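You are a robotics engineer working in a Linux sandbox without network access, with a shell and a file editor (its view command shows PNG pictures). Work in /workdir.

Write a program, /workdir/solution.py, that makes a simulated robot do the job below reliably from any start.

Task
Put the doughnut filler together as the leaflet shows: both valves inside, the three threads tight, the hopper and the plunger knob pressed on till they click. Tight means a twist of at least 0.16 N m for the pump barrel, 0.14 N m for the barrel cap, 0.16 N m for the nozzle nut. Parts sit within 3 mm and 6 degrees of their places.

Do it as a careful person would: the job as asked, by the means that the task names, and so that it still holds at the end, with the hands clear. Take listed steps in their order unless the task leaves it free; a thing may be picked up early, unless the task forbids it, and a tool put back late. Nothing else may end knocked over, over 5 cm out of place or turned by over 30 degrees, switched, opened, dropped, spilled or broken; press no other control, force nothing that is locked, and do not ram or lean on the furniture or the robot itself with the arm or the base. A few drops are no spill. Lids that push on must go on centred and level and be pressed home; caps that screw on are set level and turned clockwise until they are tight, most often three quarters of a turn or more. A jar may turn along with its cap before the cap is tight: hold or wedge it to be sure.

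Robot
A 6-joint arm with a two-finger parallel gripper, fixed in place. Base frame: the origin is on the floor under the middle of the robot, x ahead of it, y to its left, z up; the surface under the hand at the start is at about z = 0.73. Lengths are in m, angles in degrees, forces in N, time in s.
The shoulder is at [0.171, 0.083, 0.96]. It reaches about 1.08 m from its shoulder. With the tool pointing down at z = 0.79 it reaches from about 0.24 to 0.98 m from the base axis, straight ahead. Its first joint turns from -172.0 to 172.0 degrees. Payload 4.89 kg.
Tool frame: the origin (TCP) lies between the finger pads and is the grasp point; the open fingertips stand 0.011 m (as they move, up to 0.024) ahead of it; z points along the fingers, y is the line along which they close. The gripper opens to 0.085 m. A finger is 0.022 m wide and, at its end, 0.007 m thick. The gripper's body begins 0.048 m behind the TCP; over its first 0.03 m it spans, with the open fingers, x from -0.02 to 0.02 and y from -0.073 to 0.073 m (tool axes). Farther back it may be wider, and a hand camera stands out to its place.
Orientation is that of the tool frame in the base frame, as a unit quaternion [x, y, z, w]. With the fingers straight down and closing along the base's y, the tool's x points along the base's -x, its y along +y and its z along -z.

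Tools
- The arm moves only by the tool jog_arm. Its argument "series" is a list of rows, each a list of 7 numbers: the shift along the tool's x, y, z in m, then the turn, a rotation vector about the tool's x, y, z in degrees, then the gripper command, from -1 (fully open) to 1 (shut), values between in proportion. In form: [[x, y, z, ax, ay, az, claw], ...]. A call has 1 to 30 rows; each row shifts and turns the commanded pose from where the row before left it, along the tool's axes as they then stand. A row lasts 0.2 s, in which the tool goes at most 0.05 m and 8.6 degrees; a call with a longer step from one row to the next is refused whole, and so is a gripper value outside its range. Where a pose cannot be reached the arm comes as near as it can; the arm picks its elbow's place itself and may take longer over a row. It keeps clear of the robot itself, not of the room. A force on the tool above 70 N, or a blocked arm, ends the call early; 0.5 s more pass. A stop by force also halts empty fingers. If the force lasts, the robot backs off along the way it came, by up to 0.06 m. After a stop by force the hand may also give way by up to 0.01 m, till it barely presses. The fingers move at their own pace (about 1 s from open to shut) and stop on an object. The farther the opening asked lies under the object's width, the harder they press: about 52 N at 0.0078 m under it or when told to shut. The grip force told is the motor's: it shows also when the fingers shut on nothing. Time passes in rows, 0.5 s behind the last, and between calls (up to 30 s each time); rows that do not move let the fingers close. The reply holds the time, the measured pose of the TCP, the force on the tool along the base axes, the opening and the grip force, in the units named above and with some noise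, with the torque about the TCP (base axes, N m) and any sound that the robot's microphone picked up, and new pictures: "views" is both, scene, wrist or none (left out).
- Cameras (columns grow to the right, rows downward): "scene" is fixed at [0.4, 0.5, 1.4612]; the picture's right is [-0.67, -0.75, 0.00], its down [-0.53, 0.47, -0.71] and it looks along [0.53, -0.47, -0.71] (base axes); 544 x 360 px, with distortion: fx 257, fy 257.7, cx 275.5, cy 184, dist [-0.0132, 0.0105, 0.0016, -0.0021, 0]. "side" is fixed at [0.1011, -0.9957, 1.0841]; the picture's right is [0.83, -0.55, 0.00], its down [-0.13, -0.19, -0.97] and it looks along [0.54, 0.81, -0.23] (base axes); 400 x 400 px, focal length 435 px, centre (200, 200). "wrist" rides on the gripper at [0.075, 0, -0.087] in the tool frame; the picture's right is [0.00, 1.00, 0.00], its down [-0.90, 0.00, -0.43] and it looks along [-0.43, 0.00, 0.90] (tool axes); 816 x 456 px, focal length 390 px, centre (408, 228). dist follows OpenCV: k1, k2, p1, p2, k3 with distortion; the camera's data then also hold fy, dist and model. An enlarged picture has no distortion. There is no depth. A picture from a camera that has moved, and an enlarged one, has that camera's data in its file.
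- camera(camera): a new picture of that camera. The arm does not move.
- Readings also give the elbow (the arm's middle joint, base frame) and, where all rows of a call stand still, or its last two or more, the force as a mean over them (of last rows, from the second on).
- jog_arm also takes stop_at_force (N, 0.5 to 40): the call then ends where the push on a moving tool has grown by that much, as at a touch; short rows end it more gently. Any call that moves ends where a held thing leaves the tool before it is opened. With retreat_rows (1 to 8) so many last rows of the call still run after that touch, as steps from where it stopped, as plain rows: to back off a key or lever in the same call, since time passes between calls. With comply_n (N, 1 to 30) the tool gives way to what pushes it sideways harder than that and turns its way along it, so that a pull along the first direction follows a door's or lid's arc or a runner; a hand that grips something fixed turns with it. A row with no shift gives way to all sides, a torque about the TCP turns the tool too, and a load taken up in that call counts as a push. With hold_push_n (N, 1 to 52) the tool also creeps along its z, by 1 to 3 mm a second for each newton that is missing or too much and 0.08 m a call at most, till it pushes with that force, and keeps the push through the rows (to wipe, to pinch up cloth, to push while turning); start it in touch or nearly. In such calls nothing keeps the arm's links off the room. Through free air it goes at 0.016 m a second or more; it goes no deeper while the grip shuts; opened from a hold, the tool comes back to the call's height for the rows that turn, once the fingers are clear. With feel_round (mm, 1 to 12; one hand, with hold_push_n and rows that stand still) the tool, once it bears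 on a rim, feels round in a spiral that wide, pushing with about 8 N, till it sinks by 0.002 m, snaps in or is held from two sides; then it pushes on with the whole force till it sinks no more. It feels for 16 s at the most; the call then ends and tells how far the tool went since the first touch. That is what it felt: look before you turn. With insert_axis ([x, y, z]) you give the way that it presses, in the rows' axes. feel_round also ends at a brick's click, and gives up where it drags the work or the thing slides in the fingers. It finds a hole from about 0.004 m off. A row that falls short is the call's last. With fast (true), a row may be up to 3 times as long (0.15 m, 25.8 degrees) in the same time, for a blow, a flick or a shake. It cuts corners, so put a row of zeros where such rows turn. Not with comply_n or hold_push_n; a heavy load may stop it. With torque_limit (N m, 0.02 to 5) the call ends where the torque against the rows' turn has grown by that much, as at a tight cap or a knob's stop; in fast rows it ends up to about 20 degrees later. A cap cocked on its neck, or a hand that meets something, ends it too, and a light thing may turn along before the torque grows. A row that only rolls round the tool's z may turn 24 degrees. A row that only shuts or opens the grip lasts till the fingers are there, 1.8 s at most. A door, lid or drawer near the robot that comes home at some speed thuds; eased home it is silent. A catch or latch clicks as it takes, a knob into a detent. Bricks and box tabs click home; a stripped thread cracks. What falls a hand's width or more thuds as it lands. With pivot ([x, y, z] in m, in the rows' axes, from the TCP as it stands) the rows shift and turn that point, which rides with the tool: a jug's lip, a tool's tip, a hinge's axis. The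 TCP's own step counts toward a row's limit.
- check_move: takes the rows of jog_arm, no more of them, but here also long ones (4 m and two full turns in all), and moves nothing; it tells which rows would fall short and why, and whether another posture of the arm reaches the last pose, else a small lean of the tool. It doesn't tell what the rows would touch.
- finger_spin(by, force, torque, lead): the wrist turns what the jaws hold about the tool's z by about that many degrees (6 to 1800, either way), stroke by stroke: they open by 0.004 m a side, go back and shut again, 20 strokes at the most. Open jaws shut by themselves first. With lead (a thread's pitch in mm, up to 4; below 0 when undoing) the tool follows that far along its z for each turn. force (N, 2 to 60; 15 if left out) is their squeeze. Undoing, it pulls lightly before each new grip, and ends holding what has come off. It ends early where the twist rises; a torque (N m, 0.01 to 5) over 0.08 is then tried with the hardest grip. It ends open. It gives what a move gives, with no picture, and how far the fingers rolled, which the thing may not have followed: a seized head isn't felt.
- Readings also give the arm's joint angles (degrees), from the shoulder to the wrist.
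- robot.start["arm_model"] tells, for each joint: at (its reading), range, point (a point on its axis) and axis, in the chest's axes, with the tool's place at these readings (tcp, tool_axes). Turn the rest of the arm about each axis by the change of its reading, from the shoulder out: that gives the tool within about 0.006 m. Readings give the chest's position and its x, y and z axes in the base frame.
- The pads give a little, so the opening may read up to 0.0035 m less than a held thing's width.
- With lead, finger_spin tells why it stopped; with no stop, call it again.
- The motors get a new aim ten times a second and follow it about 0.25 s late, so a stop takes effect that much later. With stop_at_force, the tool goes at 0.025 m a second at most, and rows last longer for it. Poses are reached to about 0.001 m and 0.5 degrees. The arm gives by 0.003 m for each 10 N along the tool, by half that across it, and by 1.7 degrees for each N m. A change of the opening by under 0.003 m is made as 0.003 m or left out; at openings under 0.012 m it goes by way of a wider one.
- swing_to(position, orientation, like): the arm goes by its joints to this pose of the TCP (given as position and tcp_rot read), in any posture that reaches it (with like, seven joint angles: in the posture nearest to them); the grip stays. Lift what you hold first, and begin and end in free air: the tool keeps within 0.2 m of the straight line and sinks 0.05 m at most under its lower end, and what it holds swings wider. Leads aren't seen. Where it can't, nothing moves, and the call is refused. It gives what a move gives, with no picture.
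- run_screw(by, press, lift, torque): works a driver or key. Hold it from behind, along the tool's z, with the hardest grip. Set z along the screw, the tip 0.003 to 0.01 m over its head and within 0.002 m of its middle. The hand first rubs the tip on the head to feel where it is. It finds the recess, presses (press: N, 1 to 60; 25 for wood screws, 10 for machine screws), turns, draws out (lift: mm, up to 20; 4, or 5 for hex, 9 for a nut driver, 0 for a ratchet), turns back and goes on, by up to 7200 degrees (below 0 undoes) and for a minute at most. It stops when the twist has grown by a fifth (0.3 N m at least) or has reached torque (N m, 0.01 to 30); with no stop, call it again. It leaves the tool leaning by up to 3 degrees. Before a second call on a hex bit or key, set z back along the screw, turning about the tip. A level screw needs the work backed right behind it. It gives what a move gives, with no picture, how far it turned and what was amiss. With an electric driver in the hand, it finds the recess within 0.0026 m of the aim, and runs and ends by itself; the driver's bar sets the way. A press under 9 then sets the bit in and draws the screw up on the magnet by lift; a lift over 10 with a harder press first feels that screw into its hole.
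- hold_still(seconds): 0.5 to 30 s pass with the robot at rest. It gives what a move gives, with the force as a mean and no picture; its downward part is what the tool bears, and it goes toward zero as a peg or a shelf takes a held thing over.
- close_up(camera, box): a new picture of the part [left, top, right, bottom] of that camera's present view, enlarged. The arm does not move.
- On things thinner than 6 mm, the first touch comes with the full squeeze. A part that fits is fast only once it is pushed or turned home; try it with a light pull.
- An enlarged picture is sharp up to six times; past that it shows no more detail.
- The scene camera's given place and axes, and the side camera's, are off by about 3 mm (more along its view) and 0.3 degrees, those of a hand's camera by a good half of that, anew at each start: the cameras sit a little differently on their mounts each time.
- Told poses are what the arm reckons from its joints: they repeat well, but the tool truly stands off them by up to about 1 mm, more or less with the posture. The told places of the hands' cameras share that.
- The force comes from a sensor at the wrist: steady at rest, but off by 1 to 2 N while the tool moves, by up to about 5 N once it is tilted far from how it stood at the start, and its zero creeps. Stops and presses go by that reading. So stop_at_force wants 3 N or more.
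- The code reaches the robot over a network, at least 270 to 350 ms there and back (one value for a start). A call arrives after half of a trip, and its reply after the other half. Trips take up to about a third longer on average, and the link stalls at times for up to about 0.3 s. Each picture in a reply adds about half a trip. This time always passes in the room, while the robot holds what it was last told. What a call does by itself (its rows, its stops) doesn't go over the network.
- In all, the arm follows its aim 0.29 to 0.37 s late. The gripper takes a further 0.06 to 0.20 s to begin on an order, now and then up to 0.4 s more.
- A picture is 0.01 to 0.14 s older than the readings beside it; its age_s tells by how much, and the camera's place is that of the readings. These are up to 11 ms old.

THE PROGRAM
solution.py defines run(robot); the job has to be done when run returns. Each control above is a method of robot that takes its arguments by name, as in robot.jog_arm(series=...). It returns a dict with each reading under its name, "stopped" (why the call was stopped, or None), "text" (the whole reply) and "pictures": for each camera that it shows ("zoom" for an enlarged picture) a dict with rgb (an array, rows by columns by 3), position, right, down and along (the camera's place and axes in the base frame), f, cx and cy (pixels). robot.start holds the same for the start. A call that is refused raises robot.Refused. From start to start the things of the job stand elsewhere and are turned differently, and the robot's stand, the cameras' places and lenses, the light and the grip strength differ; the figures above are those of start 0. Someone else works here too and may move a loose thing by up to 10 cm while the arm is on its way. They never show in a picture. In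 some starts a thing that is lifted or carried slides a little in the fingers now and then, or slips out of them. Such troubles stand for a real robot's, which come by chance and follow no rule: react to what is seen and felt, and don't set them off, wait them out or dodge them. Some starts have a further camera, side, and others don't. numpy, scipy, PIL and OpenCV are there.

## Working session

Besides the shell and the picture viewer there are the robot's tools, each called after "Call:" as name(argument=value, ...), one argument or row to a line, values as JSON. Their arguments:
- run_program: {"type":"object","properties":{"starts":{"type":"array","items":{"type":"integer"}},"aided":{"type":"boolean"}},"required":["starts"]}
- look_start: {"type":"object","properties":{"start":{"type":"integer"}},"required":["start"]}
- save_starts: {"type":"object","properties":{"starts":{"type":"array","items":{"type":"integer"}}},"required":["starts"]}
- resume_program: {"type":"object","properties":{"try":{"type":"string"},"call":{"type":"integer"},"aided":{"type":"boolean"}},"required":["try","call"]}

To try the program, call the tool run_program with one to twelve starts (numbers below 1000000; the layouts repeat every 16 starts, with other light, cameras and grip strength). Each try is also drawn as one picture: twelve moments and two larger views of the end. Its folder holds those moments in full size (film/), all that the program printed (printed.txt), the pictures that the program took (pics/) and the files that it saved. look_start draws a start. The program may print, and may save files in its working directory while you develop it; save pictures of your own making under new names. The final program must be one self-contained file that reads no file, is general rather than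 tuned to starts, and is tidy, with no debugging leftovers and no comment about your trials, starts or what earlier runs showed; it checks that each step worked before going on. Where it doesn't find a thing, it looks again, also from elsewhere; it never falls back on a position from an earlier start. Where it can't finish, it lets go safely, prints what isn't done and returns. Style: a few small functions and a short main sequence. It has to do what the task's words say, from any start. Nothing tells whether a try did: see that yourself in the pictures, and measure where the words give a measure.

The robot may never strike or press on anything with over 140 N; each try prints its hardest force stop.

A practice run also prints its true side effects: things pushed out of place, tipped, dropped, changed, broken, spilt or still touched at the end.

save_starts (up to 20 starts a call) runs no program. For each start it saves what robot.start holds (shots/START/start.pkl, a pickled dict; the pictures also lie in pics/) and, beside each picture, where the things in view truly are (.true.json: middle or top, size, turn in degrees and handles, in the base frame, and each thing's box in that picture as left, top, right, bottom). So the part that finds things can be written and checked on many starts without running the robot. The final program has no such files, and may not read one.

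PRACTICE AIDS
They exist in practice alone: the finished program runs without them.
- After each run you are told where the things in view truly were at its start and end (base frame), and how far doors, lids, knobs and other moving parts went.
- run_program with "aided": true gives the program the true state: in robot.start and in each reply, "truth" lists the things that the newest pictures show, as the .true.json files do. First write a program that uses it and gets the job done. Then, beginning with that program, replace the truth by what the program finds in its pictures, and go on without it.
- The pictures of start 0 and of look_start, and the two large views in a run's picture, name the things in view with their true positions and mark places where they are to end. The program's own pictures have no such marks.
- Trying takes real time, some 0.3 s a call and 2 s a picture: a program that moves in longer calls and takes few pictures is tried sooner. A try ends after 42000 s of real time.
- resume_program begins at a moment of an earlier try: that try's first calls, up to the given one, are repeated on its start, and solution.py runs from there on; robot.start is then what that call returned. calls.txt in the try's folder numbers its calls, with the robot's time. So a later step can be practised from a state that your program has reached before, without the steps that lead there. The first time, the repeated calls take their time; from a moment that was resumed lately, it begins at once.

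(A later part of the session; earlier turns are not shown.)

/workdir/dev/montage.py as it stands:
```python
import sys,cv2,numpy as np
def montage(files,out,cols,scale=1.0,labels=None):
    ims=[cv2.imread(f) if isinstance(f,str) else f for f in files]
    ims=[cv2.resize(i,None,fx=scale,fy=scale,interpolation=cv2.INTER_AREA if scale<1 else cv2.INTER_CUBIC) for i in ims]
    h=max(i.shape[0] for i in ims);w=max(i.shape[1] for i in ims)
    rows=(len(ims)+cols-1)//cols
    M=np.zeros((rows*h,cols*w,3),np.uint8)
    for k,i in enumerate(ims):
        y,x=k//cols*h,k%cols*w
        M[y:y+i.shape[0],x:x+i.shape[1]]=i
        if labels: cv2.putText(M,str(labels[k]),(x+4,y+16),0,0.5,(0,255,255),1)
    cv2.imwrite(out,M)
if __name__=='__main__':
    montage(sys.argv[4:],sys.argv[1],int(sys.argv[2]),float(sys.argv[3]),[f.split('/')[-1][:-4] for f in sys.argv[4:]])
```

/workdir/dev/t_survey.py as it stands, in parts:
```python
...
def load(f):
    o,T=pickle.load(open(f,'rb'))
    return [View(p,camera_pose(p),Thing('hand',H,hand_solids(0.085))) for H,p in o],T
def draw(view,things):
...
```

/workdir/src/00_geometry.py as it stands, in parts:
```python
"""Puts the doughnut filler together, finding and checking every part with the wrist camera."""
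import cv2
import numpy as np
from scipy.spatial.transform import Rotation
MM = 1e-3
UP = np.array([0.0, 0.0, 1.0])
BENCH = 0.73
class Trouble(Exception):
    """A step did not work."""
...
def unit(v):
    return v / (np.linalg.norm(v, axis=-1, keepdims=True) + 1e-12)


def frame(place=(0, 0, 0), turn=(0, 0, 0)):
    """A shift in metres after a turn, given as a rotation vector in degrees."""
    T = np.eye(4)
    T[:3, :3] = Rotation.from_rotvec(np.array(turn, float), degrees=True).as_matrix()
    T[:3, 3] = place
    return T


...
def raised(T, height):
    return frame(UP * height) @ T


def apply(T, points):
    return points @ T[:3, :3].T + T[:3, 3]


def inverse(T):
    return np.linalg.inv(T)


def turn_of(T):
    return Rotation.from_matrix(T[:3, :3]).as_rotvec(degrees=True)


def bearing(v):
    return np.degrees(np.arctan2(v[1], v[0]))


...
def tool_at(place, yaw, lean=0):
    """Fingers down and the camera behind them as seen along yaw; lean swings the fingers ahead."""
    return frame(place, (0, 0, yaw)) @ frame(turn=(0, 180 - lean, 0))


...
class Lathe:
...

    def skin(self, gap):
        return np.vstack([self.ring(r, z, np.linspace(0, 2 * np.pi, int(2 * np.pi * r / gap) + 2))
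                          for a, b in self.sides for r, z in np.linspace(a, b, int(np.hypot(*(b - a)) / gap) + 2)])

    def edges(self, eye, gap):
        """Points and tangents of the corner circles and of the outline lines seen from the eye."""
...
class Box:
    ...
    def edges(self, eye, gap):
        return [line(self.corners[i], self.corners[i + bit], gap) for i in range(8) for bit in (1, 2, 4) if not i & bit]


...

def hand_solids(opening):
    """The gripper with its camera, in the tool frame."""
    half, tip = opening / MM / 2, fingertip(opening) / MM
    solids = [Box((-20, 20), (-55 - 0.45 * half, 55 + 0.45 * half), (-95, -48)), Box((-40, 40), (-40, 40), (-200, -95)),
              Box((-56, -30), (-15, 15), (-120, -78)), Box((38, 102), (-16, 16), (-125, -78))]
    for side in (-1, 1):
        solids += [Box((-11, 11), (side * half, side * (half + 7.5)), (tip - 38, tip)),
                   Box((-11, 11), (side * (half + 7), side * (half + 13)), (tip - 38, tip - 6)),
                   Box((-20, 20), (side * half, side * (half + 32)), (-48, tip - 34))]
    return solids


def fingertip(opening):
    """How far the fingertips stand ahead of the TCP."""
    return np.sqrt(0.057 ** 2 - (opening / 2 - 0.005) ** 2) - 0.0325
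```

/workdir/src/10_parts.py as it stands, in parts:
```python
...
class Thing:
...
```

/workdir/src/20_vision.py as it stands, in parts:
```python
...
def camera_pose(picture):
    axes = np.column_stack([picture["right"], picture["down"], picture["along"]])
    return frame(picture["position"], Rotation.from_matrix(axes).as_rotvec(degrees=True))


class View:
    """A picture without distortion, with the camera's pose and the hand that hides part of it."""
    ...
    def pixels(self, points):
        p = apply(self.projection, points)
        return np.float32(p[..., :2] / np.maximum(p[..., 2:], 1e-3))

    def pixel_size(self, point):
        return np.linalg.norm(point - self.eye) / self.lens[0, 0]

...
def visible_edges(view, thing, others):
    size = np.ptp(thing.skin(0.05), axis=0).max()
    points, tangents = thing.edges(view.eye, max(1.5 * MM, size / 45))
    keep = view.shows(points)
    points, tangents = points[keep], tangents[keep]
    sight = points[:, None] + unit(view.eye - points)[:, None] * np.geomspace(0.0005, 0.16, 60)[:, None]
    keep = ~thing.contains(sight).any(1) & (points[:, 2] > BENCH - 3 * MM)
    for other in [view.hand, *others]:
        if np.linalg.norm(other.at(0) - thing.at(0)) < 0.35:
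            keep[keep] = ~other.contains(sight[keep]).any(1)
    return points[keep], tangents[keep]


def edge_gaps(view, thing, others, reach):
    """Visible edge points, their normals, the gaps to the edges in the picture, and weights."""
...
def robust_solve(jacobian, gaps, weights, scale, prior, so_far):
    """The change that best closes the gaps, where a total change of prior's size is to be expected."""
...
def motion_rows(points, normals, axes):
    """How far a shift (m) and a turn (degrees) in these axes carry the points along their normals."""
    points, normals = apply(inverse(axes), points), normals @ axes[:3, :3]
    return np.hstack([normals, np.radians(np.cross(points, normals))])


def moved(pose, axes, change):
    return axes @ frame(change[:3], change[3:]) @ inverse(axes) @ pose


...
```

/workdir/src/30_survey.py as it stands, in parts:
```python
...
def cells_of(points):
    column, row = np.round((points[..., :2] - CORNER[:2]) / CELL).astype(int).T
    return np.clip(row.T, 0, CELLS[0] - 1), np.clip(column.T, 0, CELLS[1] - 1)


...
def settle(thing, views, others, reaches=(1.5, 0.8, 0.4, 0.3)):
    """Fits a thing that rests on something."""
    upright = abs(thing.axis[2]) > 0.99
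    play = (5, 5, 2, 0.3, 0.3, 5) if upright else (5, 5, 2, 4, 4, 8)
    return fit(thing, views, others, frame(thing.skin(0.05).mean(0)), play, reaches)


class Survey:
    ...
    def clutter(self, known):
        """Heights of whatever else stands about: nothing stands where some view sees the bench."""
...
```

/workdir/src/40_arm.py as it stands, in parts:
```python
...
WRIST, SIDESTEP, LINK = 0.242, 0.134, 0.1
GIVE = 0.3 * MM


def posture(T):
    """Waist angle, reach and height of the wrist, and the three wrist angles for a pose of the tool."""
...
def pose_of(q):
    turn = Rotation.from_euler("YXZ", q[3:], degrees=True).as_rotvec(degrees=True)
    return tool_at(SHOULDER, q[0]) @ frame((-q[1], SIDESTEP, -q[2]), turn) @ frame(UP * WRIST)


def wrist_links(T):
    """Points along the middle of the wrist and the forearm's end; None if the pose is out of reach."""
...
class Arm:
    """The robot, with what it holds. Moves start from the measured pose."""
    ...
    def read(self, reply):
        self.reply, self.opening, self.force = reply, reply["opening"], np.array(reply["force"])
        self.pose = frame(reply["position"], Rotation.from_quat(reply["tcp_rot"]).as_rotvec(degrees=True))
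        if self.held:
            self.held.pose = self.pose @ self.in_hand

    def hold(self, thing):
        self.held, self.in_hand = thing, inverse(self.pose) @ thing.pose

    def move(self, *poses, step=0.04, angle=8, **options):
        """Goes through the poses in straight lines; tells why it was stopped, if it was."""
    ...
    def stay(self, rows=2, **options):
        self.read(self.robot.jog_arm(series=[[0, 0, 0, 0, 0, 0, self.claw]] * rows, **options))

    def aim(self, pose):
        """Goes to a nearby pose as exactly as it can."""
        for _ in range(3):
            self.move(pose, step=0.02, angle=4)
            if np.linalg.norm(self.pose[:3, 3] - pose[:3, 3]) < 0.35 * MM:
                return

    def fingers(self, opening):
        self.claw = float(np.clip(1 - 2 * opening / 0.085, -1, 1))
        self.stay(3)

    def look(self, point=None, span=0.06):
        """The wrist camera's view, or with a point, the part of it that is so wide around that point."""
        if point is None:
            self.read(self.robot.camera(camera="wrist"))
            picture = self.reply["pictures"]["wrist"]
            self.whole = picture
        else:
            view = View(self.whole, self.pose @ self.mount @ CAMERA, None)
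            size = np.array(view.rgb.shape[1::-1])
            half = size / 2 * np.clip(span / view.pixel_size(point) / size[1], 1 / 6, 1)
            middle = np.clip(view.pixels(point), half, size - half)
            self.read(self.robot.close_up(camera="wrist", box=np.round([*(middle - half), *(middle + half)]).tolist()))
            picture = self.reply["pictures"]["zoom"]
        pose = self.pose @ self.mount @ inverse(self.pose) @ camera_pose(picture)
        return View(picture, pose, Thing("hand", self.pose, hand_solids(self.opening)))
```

```bash
cd /workdir && python3 - <<'E'
import re
s=open('src/00_geometry.py').read()
s=s.replace('import cv2\n','from functools import cache\n\nimport cv2\n',1)
s=s.replace("    def skin(self, gap):\n        return np.vstack([self.ring","    @cache\n    def skin(self, gap):\n        return np.vstack([self.ring")
s=s.replace("    def skin(self, gap):\n        axes","    @cache\n    def skin(self, gap):\n        axes")
s=s.replace('def hand_solids(opening):\n    """The gripper with its camera, in the tool frame."""\n    half, tip = opening / MM / 2, fingertip(opening) / MM','@cache\ndef hand_solids(gap):\n    """The gripper, so many mm open, with its camera, in the tool frame."""\n    half, tip = gap / 2, fingertip(gap * MM) / MM')
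s=s.replace("return np.sqrt(0.057 ** 2 - (opening / 2 - 0.005) ** 2) - 0.0325","return np.sqrt(0.057 ** 2 - (opening / 2 - 0.005) ** 2) - 0.0327")
open('src/00_geometry.py','w').write(s)
s=open('src/40_arm.py').read()
s=s.replace('GIVE = 0.3 * MM\n','GIVE = 0.3 * MM\nCAMERA = frame((0.075, 0, -0.0874), (-20.0, -20.0, 88.38))\n')
s=s.replace('hand_solids(self.opening)','hand_solids(round(self.opening / MM))')
i=s.index('    def look(')
s=s[:i]+'''    def look(self, point=None, span=0.06):
        """The wrist camera's view, or with a point, the part of it that is so high around that point."""
        if point is None:
            self.read(self.robot.camera(camera="wrist"))
        else:
            view = View(self.robot.start["pictures"]["wrist"], self.pose @ CAMERA, None)
            size = np.array(view.rgb.shape[1::-1])
            half = size / 2 * np.clip(span / view.pixel_size(point) / size[1], 1 / 6, 1)
            middle = np.clip(view.pixels(point), half, size - half)
            self.read(self.robot.close_up(camera="wrist", box=np.round([*(middle - half), *(middle + half)]).tolist()))
        picture = self.reply["pictures"]["wrist" if point is None else "zoom"]
        pose = self.pose @ self.mount @ inverse(self.pose) @ camera_pose(picture)
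        return View(picture, pose, Thing("hand", self.pose, hand_solids(round(self.opening / MM))))
'''
open('src/40_arm.py','w').write(s)
s=open('dev/t_survey.py').read().replace('hand_solids(0.085)','hand_solids(85)')
open('dev/t_survey.py','w').write(s)
E
cat > src/50_plan.py <<'E'


# ---------------------------------------------------------------- keeping clear of things

def widened(heights, by):
    size = 2 * round(by / CELL) + 1
    return cv2.dilate(heights, cv2.getStructuringElement(cv2.MORPH_ELLIPSE, (size, size)))


def hand_points(opening):
    return np.vstack([solid.skin(0.008) for solid in hand_solids(round(opening / MM))])


class Terrain:
    """The height of what stands on each cell of the bench."""

    def __init__(self, things, clutter):
        heights = clutter.copy()
        for thing in things:
            skin = thing.skin(0.003)
            np.maximum.at(heights, cells_of(skin), np.float32(skin[:, 2] - BENCH))
        self.near, self.around, self.far = (widened(heights, by) for by in (0.004, 0.02, 0.06))

    def room(self, pose, points, heights):
        """How far the tool could sink before these points of it, or the wrist, touch something."""
        links = wrist_links(pose)
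        if links is None:
            return -1.0
        points = apply(pose, points)
        return min(np.min(points[:, 2] - heights[cells_of(points)]), np.min(links[:, 2] - self.far[cells_of(links)]) - 0.06) - BENCH

    def cost(self, poses, opening):
        """Infinite if the hand doesn't fit at one of the poses, and the lower the more room it has."""
        points = hand_points(opening)
        if any(self.room(pose, points, self.near) < 0 for pose in poses):
            return np.inf
        return sum(max(0, -self.room(pose, points, self.around)) for pose in poses) / 0.01

    def way(self, start, goal, points, clearance):
        """Poses from start to goal that rise over everything between them."""
        a, b = posture(start), posture(goal)
        count = int(np.max(np.abs(b - a) / (2.5, 0.03, 0.03, 5, 5, 7))) + 2
        way = [pose_of(q) for q in np.linspace(a, b, count)]
        needed = np.array([T[2, 3] - self.room(T, points, self.around) + clearance for T in way])
        needed = np.max([needed, np.r_[needed[1:], 0], np.r_[0, needed[:-1]], [T[2, 3] for T in way]], 0)
        levels = np.minimum(np.maximum.accumulate(needed), np.maximum.accumulate(needed[::-1])[::-1])
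        return [raised(T, level - T[2, 3]) for T, level in zip(way, levels)] + [goal]
E
cat > dev/hook.py <<'E'


# ================= dev helpers
import pickle,time
NAMES={'base':'filler base','nozzle':'filling nozzle','nut':'nozzle nut','barrel':'pump barrel','cap':'barrel cap','spring':'return spring','knob':'plunger knob','lid':'hopper lid','holder':'piston holder','board':'draining board'}
KINDS={NAMES.get(k,k):k for k in SOLIDS}
def middle_of(t):
    s=apply(inverse(t.pose),t.skin(0.01)); return apply(t.pose,(s.min(0)+s.max(0))/2)
def from_truth(x):
    k=KINDS[x['name']]; t=Thing(k,frame(turn=(0,0,x['yaw']))@frame(turn=(0,x['tilt'],0)))
    t.pose=frame(np.array(x['centre'])-middle_of(t))@t.pose
    return t
SHOT=[0]
def shot(view,things,tag):
    im=view.rgb[...,::-1].copy()
    for t in things:
        P,_=visible_edges(view,t,[o for o in things if o is not t])
        for u in view.pixels(P): cv2.circle(im,(int(round(u[0])),int(round(u[1]))),0,(255,0,255),-1)
    SHOT[0]+=1; cv2.imwrite(f'o{SHOT[0]:03d}_{tag}.jpg',im,[1,92])
def mm(v): return np.round(np.asarray(v)*1e3,1).tolist()
def rd(v,n=1): return np.round(v,n).tolist()
def extra(arm):
    skip=('time','position','tcp_rot','force','ft_torque','opening','finger_force','joint angles','elbow','chest','joints allow')
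    return ' | '.join(l for l in arm.reply['text'].split('\n') if l and not l.startswith(skip))[:400]
def state(arm,tag):
    print(tag,'z',mm(arm.pose[2,3]-BENCH),'F',rd(arm.force),'T',rd(arm.reply['ft_torque'],3),'w',mm(arm.opening),arm.reply['finger_force'],extra(arm))
E
cat > dev/x1.py <<'E'
def grip_pose(thing,height,width,yaw,lean=0,ahead=0):
    return tool_at(thing.at(height),yaw,lean)@frame((-ahead,0,-fingertip(width)))
class Job:
    def __init__(s,robot):
        s.arm=Arm(robot); s.things=[from_truth(x) for x in robot.start['truth'] if x['name'] in KINDS]
        s.clutter=np.zeros(CELLS,np.float32); s.base=s.get('base')
    def get(s,k,i=0): return [t for t in s.things if t.kind==k][i]
    def others(s,*ts): return [t for t in s.things if t not in ts]
    def travel(s,goal,clear=0.02):
        a=s.arm; pts=hand_points(a.opening)
        if a.held: pts=np.vstack([pts,apply(inverse(a.pose),a.held.skin(0.008))])
        r=a.move(*Terrain(s.others(a.held),s.clutter).way(a.pose,goal,pts,clear))
        if r: raise Trouble(r)
    def best(s,f,opening,*without):
        T=Terrain(s.others(*without),s.clutter)
        c=[(T.cost([f(y)],opening)+abs(posture(f(y))[5])/200,y) for y in range(0,360,10)]
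        return min(c)
    def calibrate(s):
        a=s.arm; views=[]; y0=bearing(s.base.at(0))
        for dy in (-120,0,120):
            s.travel(tool_at(s.base.at(150,-8),y0-15+dy)); views.append(a.look())
        sc=settle(s.base,views,s.others(s.base),(4,2,1,0.5))
        tot=np.zeros(12); prior=np.array([2*MM,2*MM,1*MM,.1,.1,2, 1.5*MM,1.5*MM,1.5*MM,.25,.25,.25])
        for reach in (1.5,1,0.6,0.4,0.4):
            J,G,W=[],[],[]
            for v in views:
                p,n,g,w=edge_gaps(v,Thing('base',s.base.pose,SOLIDS['base'][2:]),[],reach*MM)
                J.append(np.hstack([motion_rows(p,n,s.base.pose),-motion_rows(p,n,v.hand.pose@frame(CAMERA[:3,3]))])); G.append(g); W.append(w)
            ch=robust_solve(np.vstack(J),np.concatenate(G),np.concatenate(W),max(reach,0.5)*MM/2,prior,tot); tot+=ch
            s.base.pose=moved(s.base.pose,s.base.pose,ch[:6])
            for v in views: v.pose=moved(v.pose,v.hand.pose@frame(CAMERA[:3,3]),ch[6:])
            a.mount=moved(a.mount,frame(CAMERA[:3,3]),ch[6:])
        print('base',rd(sc,2),mm(s.base.at(0)),'mount',mm(tot[6:9]),rd(tot[9:],2))
        for v in views: shot(v,[s.base],'cal')
    def pick(s,t,height,width,lean=0,ahead=0,squeeze=0.009):
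        a=s.arm; op=min(0.085,width+0.024)
        c,yaw=s.best(lambda y:grip_pose(t,height,width,y,lean,ahead),op,t)
        G=lambda:grip_pose(t,height,width,yaw,lean,ahead)
        a.fingers(0.085); top=t.skin(0.01)[:,2].max()-t.at(height)[2]
        s.travel(G()@frame(UP*-(top+0.03)),0.04)
        v=a.look(middle_of(t),0.13); p0=t.at(0); sc=settle(t,[v],s.others(t)); shot(v,[t],t.kind+'_hover')
        print(t.kind,'cost',rd(c,2),'fit',rd(sc,2),'moved',mm(t.at(0)-p0))
        a.fingers(op); a.aim(G()@frame(UP*-0.02)); r=a.move(G(),step=0.005,stop_at_force=5)
        a.fingers(width-squeeze); a.hold(t); state(a,' gripped')
        a.move(raised(a.pose,0.035),step=0.015); s.in_hand()
    def in_hand(s,v=None):
        a=s.arm; t=a.held; v=v or a.look(middle_of(t),0.12); old=a.in_hand
        sc=fit(t,[v],s.others(t),a.pose@frame(UP*0.015),(2,1,2,0.5,3,0.5)); a.hold(t); shot(v,[t],t.kind+'_held')
        print(' held',rd(sc,2),'foot',mm(a.in_hand[:3,3]),'was',mm(old[:3,3]),'axis',rd(np.degrees(a.in_hand[:2,2])),'F',rd(a.force))
    def carry_pose(s,point,yaw):
        a=s.arm; t=a.held; ax=a.in_hand[:3,2]
        R=tool_at((0,0,0),yaw)@frame(turn=Rotation.align_vectors([[0,0,-1]],[ax])[0].as_rotvec(degrees=True))
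        return frame(point-apply(R,a.in_hand[:3,3]))@R
    def put(s,mate,x,entry,seat,force=4,gap=20):
        a=s.arm; t=a.held
        c,yaw=s.best(lambda y:s.carry_pose(mate.at(seat,x),y),a.opening+0.012,t,mate)
        s.travel(s.carry_pose(mate.at(entry+gap,x),yaw)); p0=mate.at(entry,x)
        v=a.look(mate.at(entry+gap/2,x),0.13); s.in_hand(v)
        sc=fit(mate,[v],s.others(mate),frame(p0),(1.5,1.5,0.3,0.1,0.1,0.3)); shot(v,[t,mate],t.kind+'_over')
        print(' mate',rd(c,2),rd(sc,2),'moved',mm(mate.at(entry,x)-p0))
        a.aim(s.carry_pose(mate.at(entry+4,x),yaw)); print(' off',mm(t.at(0)-mate.at(entry+4,x)))
        r=a.move(raised(a.pose,(seat-entry-4-10)*MM),step=0.002,stop_at_force=force)
        state(a,' set'); print(' foot at',mm(t.at(0)[2]-BENCH),'off',mm((t.at(0)-mate.at(0,x))[:2]))
    def release(s,up=0.04):
        a=s.arm; t=a.held
        a.fingers(min(0.085,a.opening+0.014)); a.held=None; a.move(a.pose@frame(UP*-up),step=0.02); a.fingers(0.085)
        v=a.look(middle_of(t),0.13); p0=t.at(0); sc=fit(t,[v],s.others(t),t.pose,(1,1,2,1,1,1)); shot(v,[t,s.base],t.kind+'_done')
        print(' after',rd(sc,2),mm(t.at(0)-p0),'foot z',mm(t.at(0)[2]-BENCH))
E
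cat > dev/m1.py <<'E'
def run(robot):
    j=Job(robot); a=j.arm
    print([t.kind for t in j.things])
    P=tool_at([0.5,-0.1,1.0],0); a.move(P)
    for i in range(3): print(mm(a.pose[:3,3]-P[:3,3]),rd(turn_of(a.pose@inverse(P)),2)); a.stay(1)
    j.calibrate()
    for i,x in enumerate((HOPPER_PORT,NOZZLE_PORT)):
        j.pick(j.get('valve',i),22,0.012); j.put(j.base,x,61 if i==0 else 55,41); j.release()
    j.pick(j.get('nozzle'),47,0.0074); j.put(j.base,NOZZLE_PORT,78,55); j.release(0.06)
E
cat > mk.sh <<'E'
#!/bin/bash
# usage: mk.sh [dev files...]  -> solution.py
cd /workdir; cat src/[0-5]*.py "$@" > solution.py; python3 -c "exec(open('solution.py').read())"
E
chmod +x mk.sh; ./mk.sh dev/hook.py dev/x1.py dev/m1.py
```

```text
(no output)
```

Call:
run_program(
  starts=[0],
  aided=true,
)

```text
start 0: the program crashed; ended at 12 s after 6 calls; force stops 0; side effects: none; picture: runs/008_start0/film.png
truly, at the start (base frame, m): filler base middle [0.576, -0.226, 0.76], turned -24.0 degrees; valve middle [0.779, 0.03, 0.748], turned 116.0 degrees; valve middle [0.687, -0.079, 0.748], turned 26.0 degrees; piston middle [0.734, -0.4, 0.791], turned -105.0 degrees; return spring middle [0.634, -0.546, 0.745], turned -73.0 degrees; filling nozzle middle [0.531, -0.548, 0.772], turned -78.0 degrees; hopper lid middle [0.434, 0.149, 0.747], turned -16.0 degrees; pump barrel middle [0.371, -0.397, 0.749], turned -177.0 degrees; barrel cap middle [0.768, -0.27, 0.738], turned 102.0 degrees; plunger knob middle [0.532, -0.378, 0.744], turned 149.0 degrees; nozzle nut middle [0.812, -0.461, 0.738], turned -2.0 degrees; hopper middle [0.666, 0.129, 0.776], turned 142.0 degrees
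truly, at the end (base frame, m): filler base middle [0.576, -0.226, 0.76], turned -24.0 degrees; valve middle [0.779, 0.03, 0.748], turned 116.0 degrees; valve middle [0.687, -0.079, 0.748], turned 26.0 degrees; piston middle [0.734, -0.4, 0.791], turned -105.0 degrees; return spring middle [0.634, -0.546, 0.745], turned -73.0 degrees; filling nozzle middle [0.531, -0.548, 0.772], turned -78.0 degrees; hopper lid middle [0.434, 0.149, 0.747], turned -16.0 degrees; pump barrel middle [0.371, -0.397, 0.749], turned -177.0 degrees; barrel cap middle [0.768, -0.27, 0.738], turned 102.0 degrees; plunger knob middle [0.532, -0.378, 0.744], turned 149.0 degrees; nozzle nut middle [0.812, -0.461, 0.738], turned -2.0 degrees; hopper middle [0.666, 0.129, 0.776], turned 142.0 degrees; piston holder middle [0.734, -0.4, 0.741], turned -105.0 degrees; draining board middle [0.648, 0.04, 0.739], turned -90.0 degrees; leaflet middle [0.917, -0.168, 0.863], turned -91.0 degrees; order ticket middle [0.598, -0.618, 0.769], turned -90.0 degrees
['base', 'valve', 'valve', 'piston', 'spring', 'nozzle', 'lid', 'barrel', 'cap', 'knob', 'nut', 'hopper']
[0.2, 0.4, -0.3] [-0.23, 0.23, -0.0]
[0.0, 0.1, -0.3] [-0.11, 0.11, -0.0]
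[0.0, 0.1, -0.3] [-0.11, 0.11, -0.0]
Traceback (most recent call last):
  File "solution.py", line 721, in run
    j.calibrate()
    ~~~~~~~~~~~^^
  File "solution.py", line 668, in calibrate
    s.travel(tool_at(s.base.at(150,-8),y0-15+dy)); views.append(a.look())
                                                                ~~~~~~^^
  File "solution.py", line 565, in look
    self.read(self.robot.camera(camera="wrist"))
    ~~~~~~~~~^^^^^^^^^^^^^^^^^^^^^^^^^^^^^^^^^^^
  File "solution.py", line 528, in read
    self.reply, self.opening, self.force = reply, reply["opening"], np.array(reply["force"])
                                                  ~~~~~^^^^^^^^^^^
KeyError: 'opening'
```

```bash
cd /workdir && python3 - <<'E'
s=open('src/40_arm.py').read()
i=s.index('        if point is None:\n            self.read')
j=s.index('        pose = self.pose @ self.mount')
s=s[:i]+'''        self.stay(1)
        if point is None:
            picture = self.robot.camera(camera="wrist")["pictures"]["wrist"]
        else:
            view = View(self.robot.start["pictures"]["wrist"], self.pose @ CAMERA, None)
            size = np.array(view.rgb.shape[1::-1])
            half = size / 2 * np.clip(span / view.pixel_size(point) / size[1], 1 / 6, 1)
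            middle = np.clip(view.pixels(point), half, size - half)
            box = np.round([*(middle - half), *(middle + half)]).tolist()
            picture = self.robot.close_up(camera="wrist", box=box)["pictures"]["zoom"]
'''+s[j:]
s=s.replace("self.move(pose, step=0.02, angle=4)","self.move(pose, pose, pose, step=0.02, angle=4)")
open('src/40_arm.py','w').write(s)
E
./mk.sh dev/hook.py dev/x1.py dev/m1.py
```

```text
(no output)
```

Call:
run_program(
  starts=[0],
  aided=true,
)

```text
start 0: the program ran to its end; ended at 159 s after 85 calls; force stops 0; side effects: none; picture: runs/009_start0/film.png
truly, at the start (base frame, m): filler base middle [0.576, -0.226, 0.76], turned -24.0 degrees; valve middle [0.779, 0.03, 0.748], turned 116.0 degrees; valve middle [0.687, -0.079, 0.748], turned 26.0 degrees; piston middle [0.734, -0.4, 0.791], turned -105.0 degrees; return spring middle [0.634, -0.546, 0.745], turned -73.0 degrees; filling nozzle middle [0.531, -0.548, 0.772], turned -78.0 degrees; hopper lid middle [0.434, 0.149, 0.747], turned -16.0 degrees; pump barrel middle [0.371, -0.397, 0.749], turned -177.0 degrees; barrel cap middle [0.768, -0.27, 0.738], turned 102.0 degrees; plunger knob middle [0.532, -0.378, 0.744], turned 149.0 degrees; nozzle nut middle [0.812, -0.461, 0.738], turned -2.0 degrees; hopper middle [0.666, 0.129, 0.776], turned 142.0 degrees
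truly, at the end (base frame, m): filler base middle [0.576, -0.226, 0.76], turned -24.0 degrees; valve middle [0.506, -0.194, 0.795], turned 85.0 degrees; valve middle [0.652, -0.261, 0.793], turned 7.0 degrees; piston middle [0.734, -0.4, 0.791], turned -105.0 degrees; return spring middle [0.634, -0.546, 0.745], turned -73.0 degrees; filling nozzle middle [0.653, -0.261, 0.829], turned -58.0 degrees; hopper lid middle [0.434, 0.149, 0.747], turned -16.0 degrees; pump barrel middle [0.371, -0.397, 0.749], turned -177.0 degrees; barrel cap middle [0.768, -0.27, 0.738], turned 102.0 degrees; plunger knob middle [0.532, -0.378, 0.744], turned 149.0 degrees; nozzle nut middle [0.812, -0.461, 0.738], turned -2.0 degrees; hopper middle [0.666, 0.129, 0.776], turned 142.0 degrees; piston holder middle [0.734, -0.4, 0.741], turned -105.0 degrees; leaflet middle [0.917, -0.168, 0.863], turned -91.0 degrees; draining board middle [0.648, 0.04, 0.739], turned -90.0 degrees; order ticket middle [0.598, -0.618, 0.769], turned -90.0 degrees
['base', 'valve', 'valve', 'piston', 'spring', 'nozzle', 'lid', 'barrel', 'cap', 'knob', 'nut', 'hopper']
[-0.1, 0.0, -0.3] [-0.23, 0.23, -0.0]
[-0.1, 0.0, -0.3] [-0.11, 0.11, -0.0]
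[-0.1, 0.0, -0.3] [-0.11, 0.11, -0.0]
base 0.49 [585.9, -231.3, 733.5] mount [0.3, 1.2, 0.5] [0.1, -0.12, -0.04]
valve cost 0.01 fit 0.76 moved [-0.1, -0.1, 1.2]
 gripped z 47.7 F [0.1, 0.1, 0.7] T [-0.02, 0.02, 0.0] w 11.9 39.2 mean force: [-0.01, 0.14, 0.55]
 held 0.0 foot [-0.1, -0.1, 46.5] was [-0.1, -0.1, 46.5] axis [0.4, -0.0] F [0.2, 0.3, -0.2]
 held 0.0 foot [-0.1, -0.1, 46.5] was [-0.1, -0.1, 46.5] axis [0.4, -0.0] F [0.2, 0.4, -0.3]
 mate 0.0 0.6 moved [-0.1, 0.4, 0.0]
 off [-0.1, -0.0, 0.5]
 set z 94.2 F [0.4, -0.2, 0.8] T [-0.08, -0.04, 0.01] w 11.9 39.8 stopped in row 13: the force on the tool changed by as much as was asked; the commanded pose now lies on the row's line, as far along as the tool got
 foot at 47.7 off [0.7, 0.1]
 after 0.88 [0.6, -0.9, 1.2] foot z 48.6
valve cost 0.0 fit 0.58 moved [0.5, -0.7, 1.0]
 gripped z 47.5 F [0.3, -0.1, 0.5] T [0.01, 0.04, -0.01] w 11.9 38.6 mean force: [0.22, 0.27, 0.39]
 held 0.0 foot [0.3, 0.0, 46.5] was [0.3, 0.0, 46.5] axis [-0.1, 0.3] F [0.4, 0.0, 0.0]
 held 0.0 foot [0.3, 0.0, 46.5] was [0.3, 0.0, 46.5] axis [-0.1, 0.3] F [0.5, 0.6, 0.5]
 mate 0.02 0.69 moved [-0.1, -0.5, 0.1]
 off [-0.0, -0.2, 0.3]
 set z 92.0 F [1.7, -0.5, -4.7] T [-0.05, 0.09, 0.0] w 11.9 38.7 stopped in row 11: the force on the tool changed by as much as was asked; the commanded pose now lies on the row's line, as far along as the tool got
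 foot at 45.5 off [0.6, -0.1]
 after 0.61 [-0.2, -0.6, 0.0] foot z 45.5
nozzle cost 0.0 fit 0.78 moved [0.2, -0.1, 2.5]
 gripped z 73.1 F [0.3, 0.2, 0.4] T [-0.02, 0.04, 0.02] w 7.7 51.6 mean force: [0.2, 0.06, 0.58]
 held 0.73 foot [-0.3, -0.2, 69.9] was [-0.6, -0.6, 70.6] axis [-0.2, 0.3] F [0.4, 0.1, -0.1]
 held 0.84 foot [0.6, -0.5, 69.0] was [-0.3, -0.2, 69.9] axis [-0.8, 0.3] F [-0.3, 0.3, -0.5]
 mate 0.02 0.64 moved [-0.1, -0.3, -0.0]
 off [0.7, -0.1, -0.3]
 set z 129.7 F [0.1, 0.1, 1.3] T [0.0, 0.03, 0.0] w 7.7 51.7 stopped in row 16: the force on the tool changed by as much as was asked; the commanded pose now lies on the row's line, as far along as the tool got
 foot at 60.7 off [1.0, 0.3]
 after 0.69 [-0.4, 0.1, 1.8] foot z 62.4
```

```bash
cd /workdir/runs/009_start0 && ls *.jpg | tr '\n' ' '; python3 ../../dev/montage.py ../../tmp/a.png 2 1 o002*.jpg o005*.jpg o007*.jpg o008*.jpg o013*.jpg o018*.jpg
```

```text
o001_cal.jpg o002_cal.jpg o003_cal.jpg o004_valve_hover.jpg o005_valve_held.jpg o006_valve_held.jpg o007_valve_over.jpg o008_valve_done.jpg o009_valve_hover.jpg o010_valve_held.jpg o011_valve_held.jpg o012_valve_over.jpg o013_valve_done.jpg o014_nozzle_hover.jpg o015_nozzle_held.jpg o016_nozzle_held.jpg o017_nozzle_over.jpg o018_nozzle_done.jpg 
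```

View /workdir/tmp/a.png

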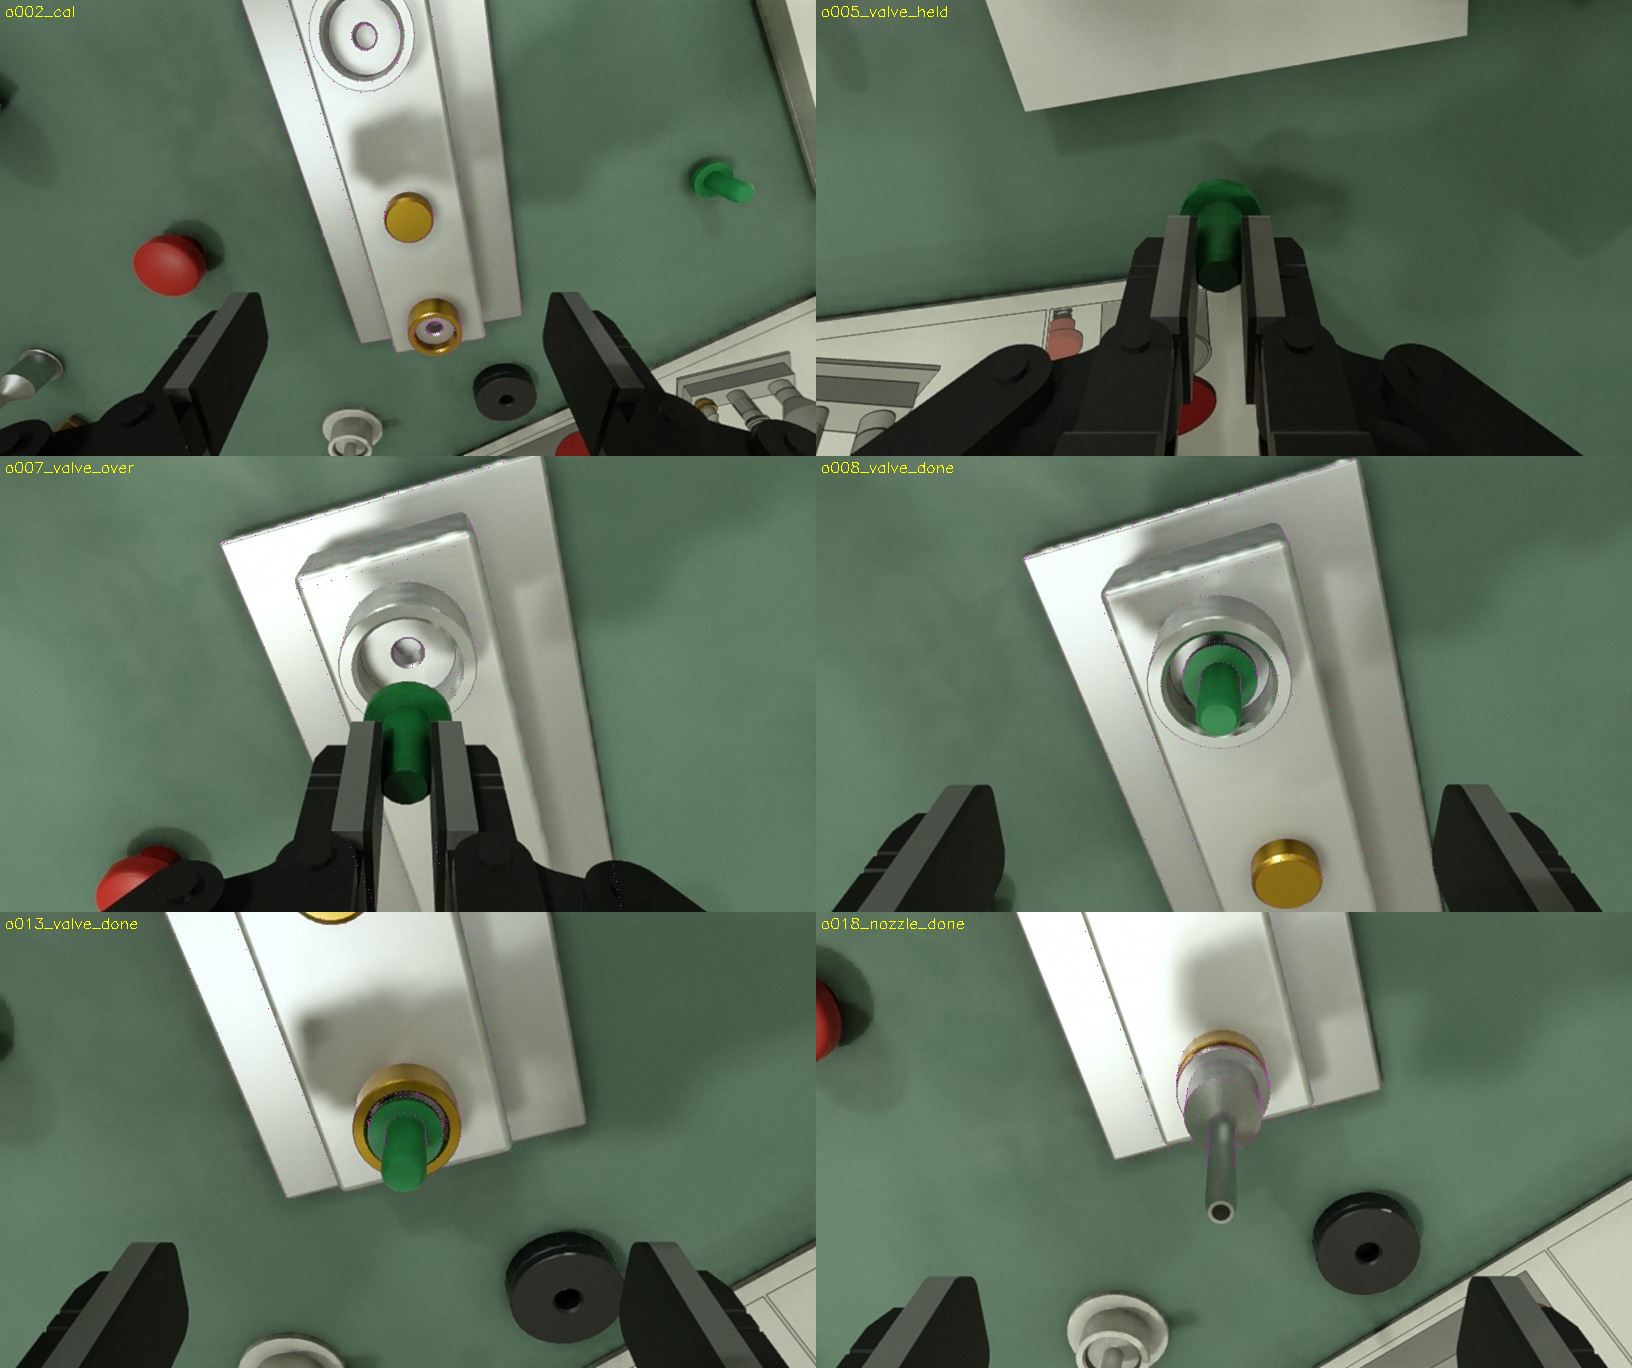

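View /workdir/runs/009_start0/film.png

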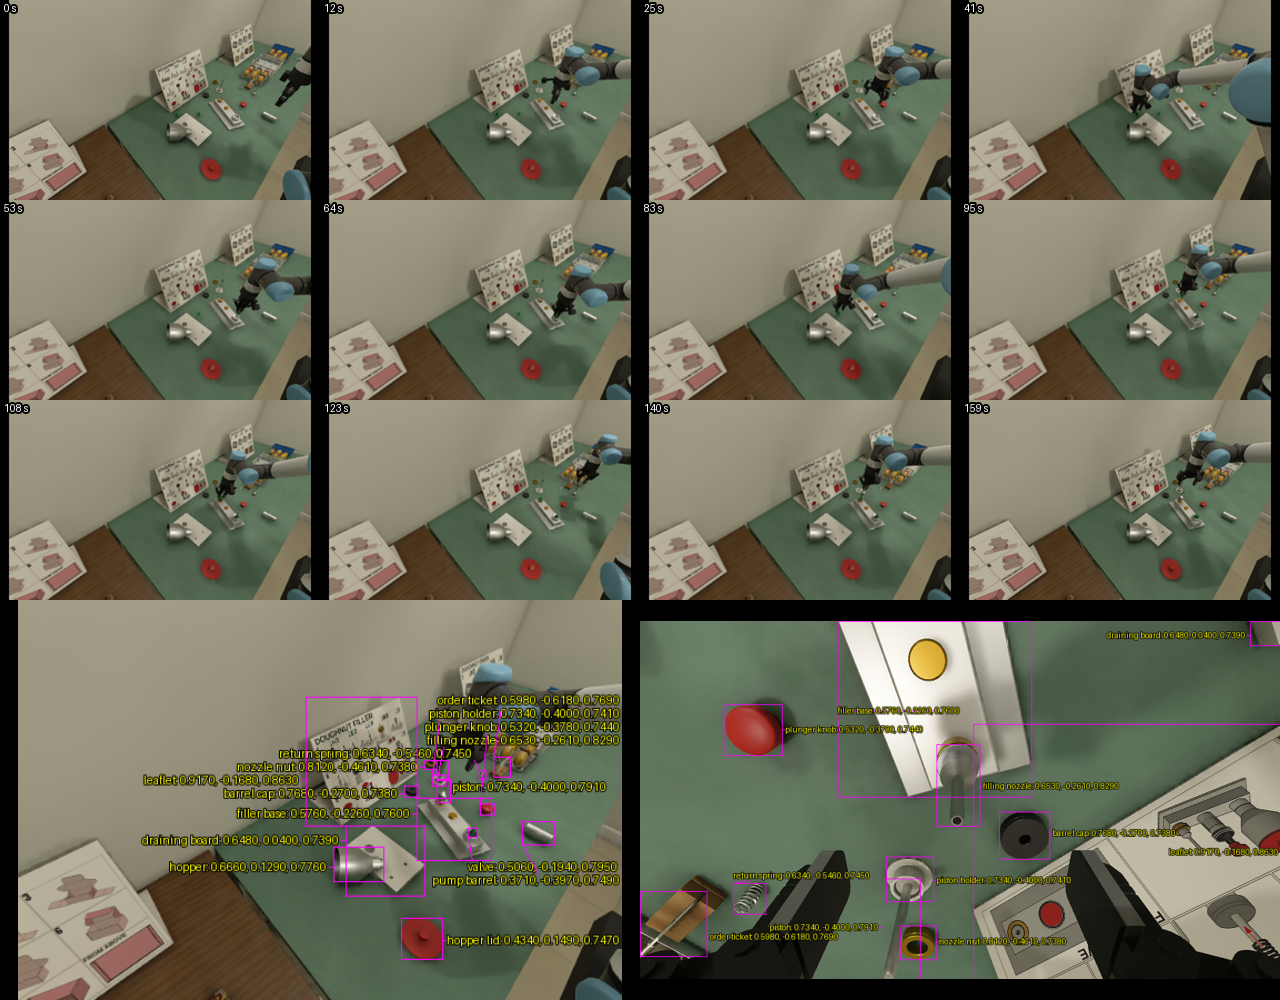

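```bash
cd /workdir/runs/009_start0 && ls . pics film | tr '\n' ' ' | cut -c1-1500; echo; cat pics/$(ls pics | grep json | sed -n 5p) | cut -c1-500; echo; cat ../../dev/g1.py; python3 - <<'E'
import json,glob
S={}
for f in glob.glob('/workdir/shots/*/pics/000_scene.true.json'):
    for t in json.load(open(f))['things']: S.setdefault(t['name'],set()).add(tuple(t['size']))
print(S)
E
```

```text
.: calls.txt film film.png o001_cal.jpg o002_cal.jpg o003_cal.jpg o004_valve_hover.jpg o005_valve_held.jpg o006_valve_held.jpg o007_valve_over.jpg o008_valve_done.jpg o009_valve_hover.jpg o010_valve_held.jpg o011_valve_held.jpg o012_valve_over.jpg o013_valve_done.jpg o014_nozzle_hover.jpg o015_nozzle_held.jpg o016_nozzle_held.jpg o017_nozzle_over.jpg o018_nozzle_done.jpg pics printed.txt solution.py  film: 00_0s.png 01_12s.png 02_25s.png 03_41s.png 04_53s.png 05_64s.png 06_83s.png 07_95s.png 08_108s.png 09_123s.png 10_140s.png 11_159s.png  pics: 000_scene.json 000_scene.png 000_side.json 000_side.png 000_wrist.json 000_wrist.png 009_wrist.json 009_wrist.png 013_wrist.json 013_wrist.png 017_wrist.json 017_wrist.png 022_zoom.json 022_zoom.png 031_zoom.json 031_zoom.png 035_zoom.json 035_zoom.png 047_zoom.json 047_zoom.png 052_zoom.json 052_zoom.png 062_zoom.json 062_zoom.png 066_zoom.json 066_zoom.png 077_zoom.json 077_zoom.png 082_zoom.json 082_zoom.png 093_zoom.json 093_zoom.png 097_zoom.json 097_zoom.png 107_zoom.json 107_zoom.png 

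{"position": [0.5176, -0.1823, 0.9665], "right": [0.5968, 0.8023, 0.0025], "down": [0.7234, -0.5395, 0.4308], "along": [0.347, -0.2553, -0.9025], "f": 389.8, "cx": 408.0, "cy": 228.0, "age_s": 0.049}

import sys; sys.path.insert(0,'dev')
from geo import *; from montage import montage
out=pickle.load(open('runs/005_start5/base.pkl','rb'))
views=[V(d) for n,d in out if n!='hand']
names='x y yaw sh sn top hR hch hT hr hc hF vr vc bR bc bT nR nch nT nr nc nF'.split()
x0=[577.8,-195,-90,-88,72,40,21,0.6,61,15.5,1.5,49,4.6,1,13,1.2,50,15.8,0.8,55,11.8,1,49.5]
def port(R,ch,T,r,c,F,vr,vc,top): return np.array([(0,top-8),(R,top-8),(R,top),(R,T-ch),(R-ch,T),(r+c,T),(r,T-c),(r,F),(vr+vc,F),(vr,F-vc),(vr,top-7),(0,top-7)])*1e-3
def model(x):
    p=dict(zip(names,x)); g=lambda s:[p[k] for k in s.split()]
    ex=np.array([np.cos(np.radians(p['yaw'])),np.sin(np.radians(p['yaw'])),0]); o=np.array([p['x'],p['y'],730])*1e-3; I=np.eye(3)
    H=port(*g('hR hch hT hr hc hF vr vc top')); N=port(*g('nR nch nT nr nc nF vr vc top'))
    Bo=np.array([(0,p['top']),(p['bR'],p['top']),(p['bR'],p['bT']-p['bc']),(p['bR']-p['bc'],p['bT']),(0,p['bT'])])*1e-3
    H[1]=H[2];N[1]=N[2];H[0,1]=H[-1,1];N[0,1]=N[-1,1]
    return [(H,o+ex*p['sh']*1e-3,I),(Bo,o,I),(N,o+ex*p['sn']*1e-3,I)],x[-6:]
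x0[1]=-195.7
x=np.r_[x0,np.zeros(6)]; sig=np.r_[[5,5,2,5,5,3],np.ones(17)*0.3,[2,2,2,3,3,3]]; sig[[8,11,16,19,22]]=2
x,ims=fit(model,x,sig,views,(1.5,1,0.6),True)
print(dict(zip(names,x.round(2).tolist())),x[-6:].round(2))
sig[6:-6]=2
x,ims=fit(model,x,sig,views,(0.8,0.5,0.3,0.2),True)
print(dict(zip(names,x.round(2).tolist())),x[-6:].round(2))
montage([ims[i] for i in (4,5,6,9,10,12,13,14)],'tmp/a.png',4,0.9)
{'filler base': {(0.24, 0.12, 0.061)}, 'valve': {(0.022, 0.022, 0.036)}, 'piston': {(0.026, 0.026, 0.115)}, 'return spring': {(0.018, 0.018, 0.03)}, 'filling nozzle': {(0.032, 0.032, 0.084)}, 'hopper lid': {(0.098, 0.098, 0.034)}, 'pump barrel': {(0.038, 0.038, 0.075)}, 'barrel cap': {(0.048, 0.048, 0.016)}, 'plunger knob': {(0.04, 0.04, 0.029)}, 'nozzle nut': {(0.042, 0.042, 0.016)}, 'hopper': {(0.094, 0.092, 0.131)}, 'draining board': {(0.13, 0.2, 0.018)}, 'leaflet': {(0.42, 0.193, 0.265)}, 'mini chocolate doughnut': {(0.051, 0.051, 0.029)}, 'piston holder': {(0.052, 0.052, 0.022)}, 'order ticket': {(0.07, 0.002, 0.062)}, 'ticket holder': {(0.078, 0.04, 0.024)}, 'sealed chocolate doughnut': {(0.072, 0.041, 0.072)}}
```

```bash
cd /workdir && python3 - <<'E'
s=open('src/20_vision.py').read()
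open('src/20_vision.py','w').write(s)
s=open('dev/hook.py').read()
s=s.replace("""        P,_=visible_edges(view,t,[o for o in things if o is not t])
        for u in view.pixels(P): cv2.circle(im,(int(round(u[0])),int(round(u[1]))),0,(255,0,255),-1)""","""        P,_=visible_edges(view,t,[o for o in things if o is not t])
        for u in view.pixels(P): cv2.circle(im,(int(u[0]*16),int(u[1]*16)),14,(255,0,255),-1,cv2.LINE_AA,4)""")
open('dev/hook.py','w').write(s)
s=open('src/00_geometry.py').read()
s=s.replace("Box((-20, 20), (side * half, side * (half + 32)), (-48, tip - 34))","Box((-20, 20), (side * (half + 2), side * (half + 32)), (-48, tip - 36))")
s=s.replace("Box((-11, 11), (side * half, side * (half + 7.5)), (tip - 38, tip))","Box((-11, 11), (side * (half + 0.3), side * (half + 7.5)), (tip - 38, tip))")
open('src/00_geometry.py','w').write(s)
s=open('src/20_vision.py').read()
s=s.replace("points, tangents = thing.edges(view.eye, max(1.5 * MM, size / 45))","points, tangents = thing.edges(view.eye, max(0.8 * MM, size / 70))")
open('src/20_vision.py','w').write(s)
E
cat > dev/m2.py <<'E'
def probe(j,p,tag):
    a=j.arm; yaw=bearing(j.base.pose[:3,0]); yaw=min((yaw,yaw+180),key=lambda y:abs(posture(tool_at(p,y))[5]))
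    j.travel(tool_at(p+UP*0.033,yaw)); a.move(raised(a.pose,-0.03),step=0.0005,stop_at_force=3); a.stay(3)
    print(tag,'tcp z',mm(a.pose[2,3]-BENCH+a.force[2]*GIVE*0),'F',rd(a.force))
    a.move(raised(a.pose,0.03))
def show(j,t,h,w):
    a=j.arm; j.pick(t,h,w); home=a.pose; q=a.reply['joint angles']
    a.move(tool_at([0.55,0.1,1.1],0)); up=a.pose; q=a.reply['joint angles']
    sc=j.arm.robot.start['pictures']['scene']; c=np.array(sc['position']); al=np.array(sc['along'])
    for k,ang in enumerate((88,50)):
        s=unit(np.cross(al,UP)); s=unit(np.cross(s,al)); z=-al*np.cos(np.radians(ang))+s*np.sin(np.radians(ang))
        y=unit(np.cross(z,al)); R=np.column_stack([np.cross(y,z),y,z]); p=c+al*0.24-z*(a.in_hand[2,3]-0.01)
        for R2 in (R,R*[-1,-1,1]):
            try: a.read(a.robot.swing_to(position=p.tolist(),orientation=Rotation.from_matrix(R2).as_quat().tolist())); break
            except Exception as e: print(str(e)[:100])
        r=int(np.clip(w*1400,30,70)); pic=a.robot.close_up(camera='scene',box=[275-r*1.5,184-r,275+r*1.5,184+r])['pictures']['zoom']
        cv2.imwrite(f'show_{t.kind}{k}.png',pic['rgb'][...,::-1]); pickle.dump((pic,t.pose),open(f'show_{t.kind}{k}.pkl','wb'))
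    a.read(a.robot.swing_to(position=up[:3,3].tolist(),orientation=Rotation.from_matrix(up[:3,:3]).as_quat().tolist(),like=q))
    j.travel(home); a.move(raised(a.pose,-0.045),step=0.003,stop_at_force=4); a.fingers(min(0.085,a.opening+0.014)); a.held=None; a.move(raised(a.pose,0.06))
def run(robot):
    j=Job(robot); a=j.arm
    if abs(j.base.at(0)[0]-0.585)<0.003:
        j.calibrate(); j.base.pose[2,3]=BENCH; a.fingers(0)
        for p,tag in ((j.base.at(0,-170),'bench'),(apply(j.base.pose,np.array([0,0.048,0.008])),'plate'),(j.base.at(40,-40),'block'),(j.base.at(50,0),'boss'),(j.base.at(61,-88+26),'hport'),(j.base.at(55,72-21),'nport')): probe(j,p,tag)
        for i,x in enumerate((HOPPER_PORT,NOZZLE_PORT)):
            j.pick(j.get('valve',i),22,0.012); j.put(j.base,x,61 if i==0 else 55,41)
            a.stay(10,hold_push_n=25); state(a,' pressed'); a.move(raised(a.pose,0.006)); state(a,' eased'); j.in_hand(); j.release()
    else:
        for k,h,w in (('valve',24,0.012),('nozzle',47,0.0074),('nut',5,0.0414),('cap',5,0.0474),('knob',18,0.04),('lid',21,0.024),('spring',15,0.0168)): show(j,j.get(k),h,w)
E
./mk.sh dev/hook.py dev/x1.py dev/m2.py
```

```text
(no output)
```

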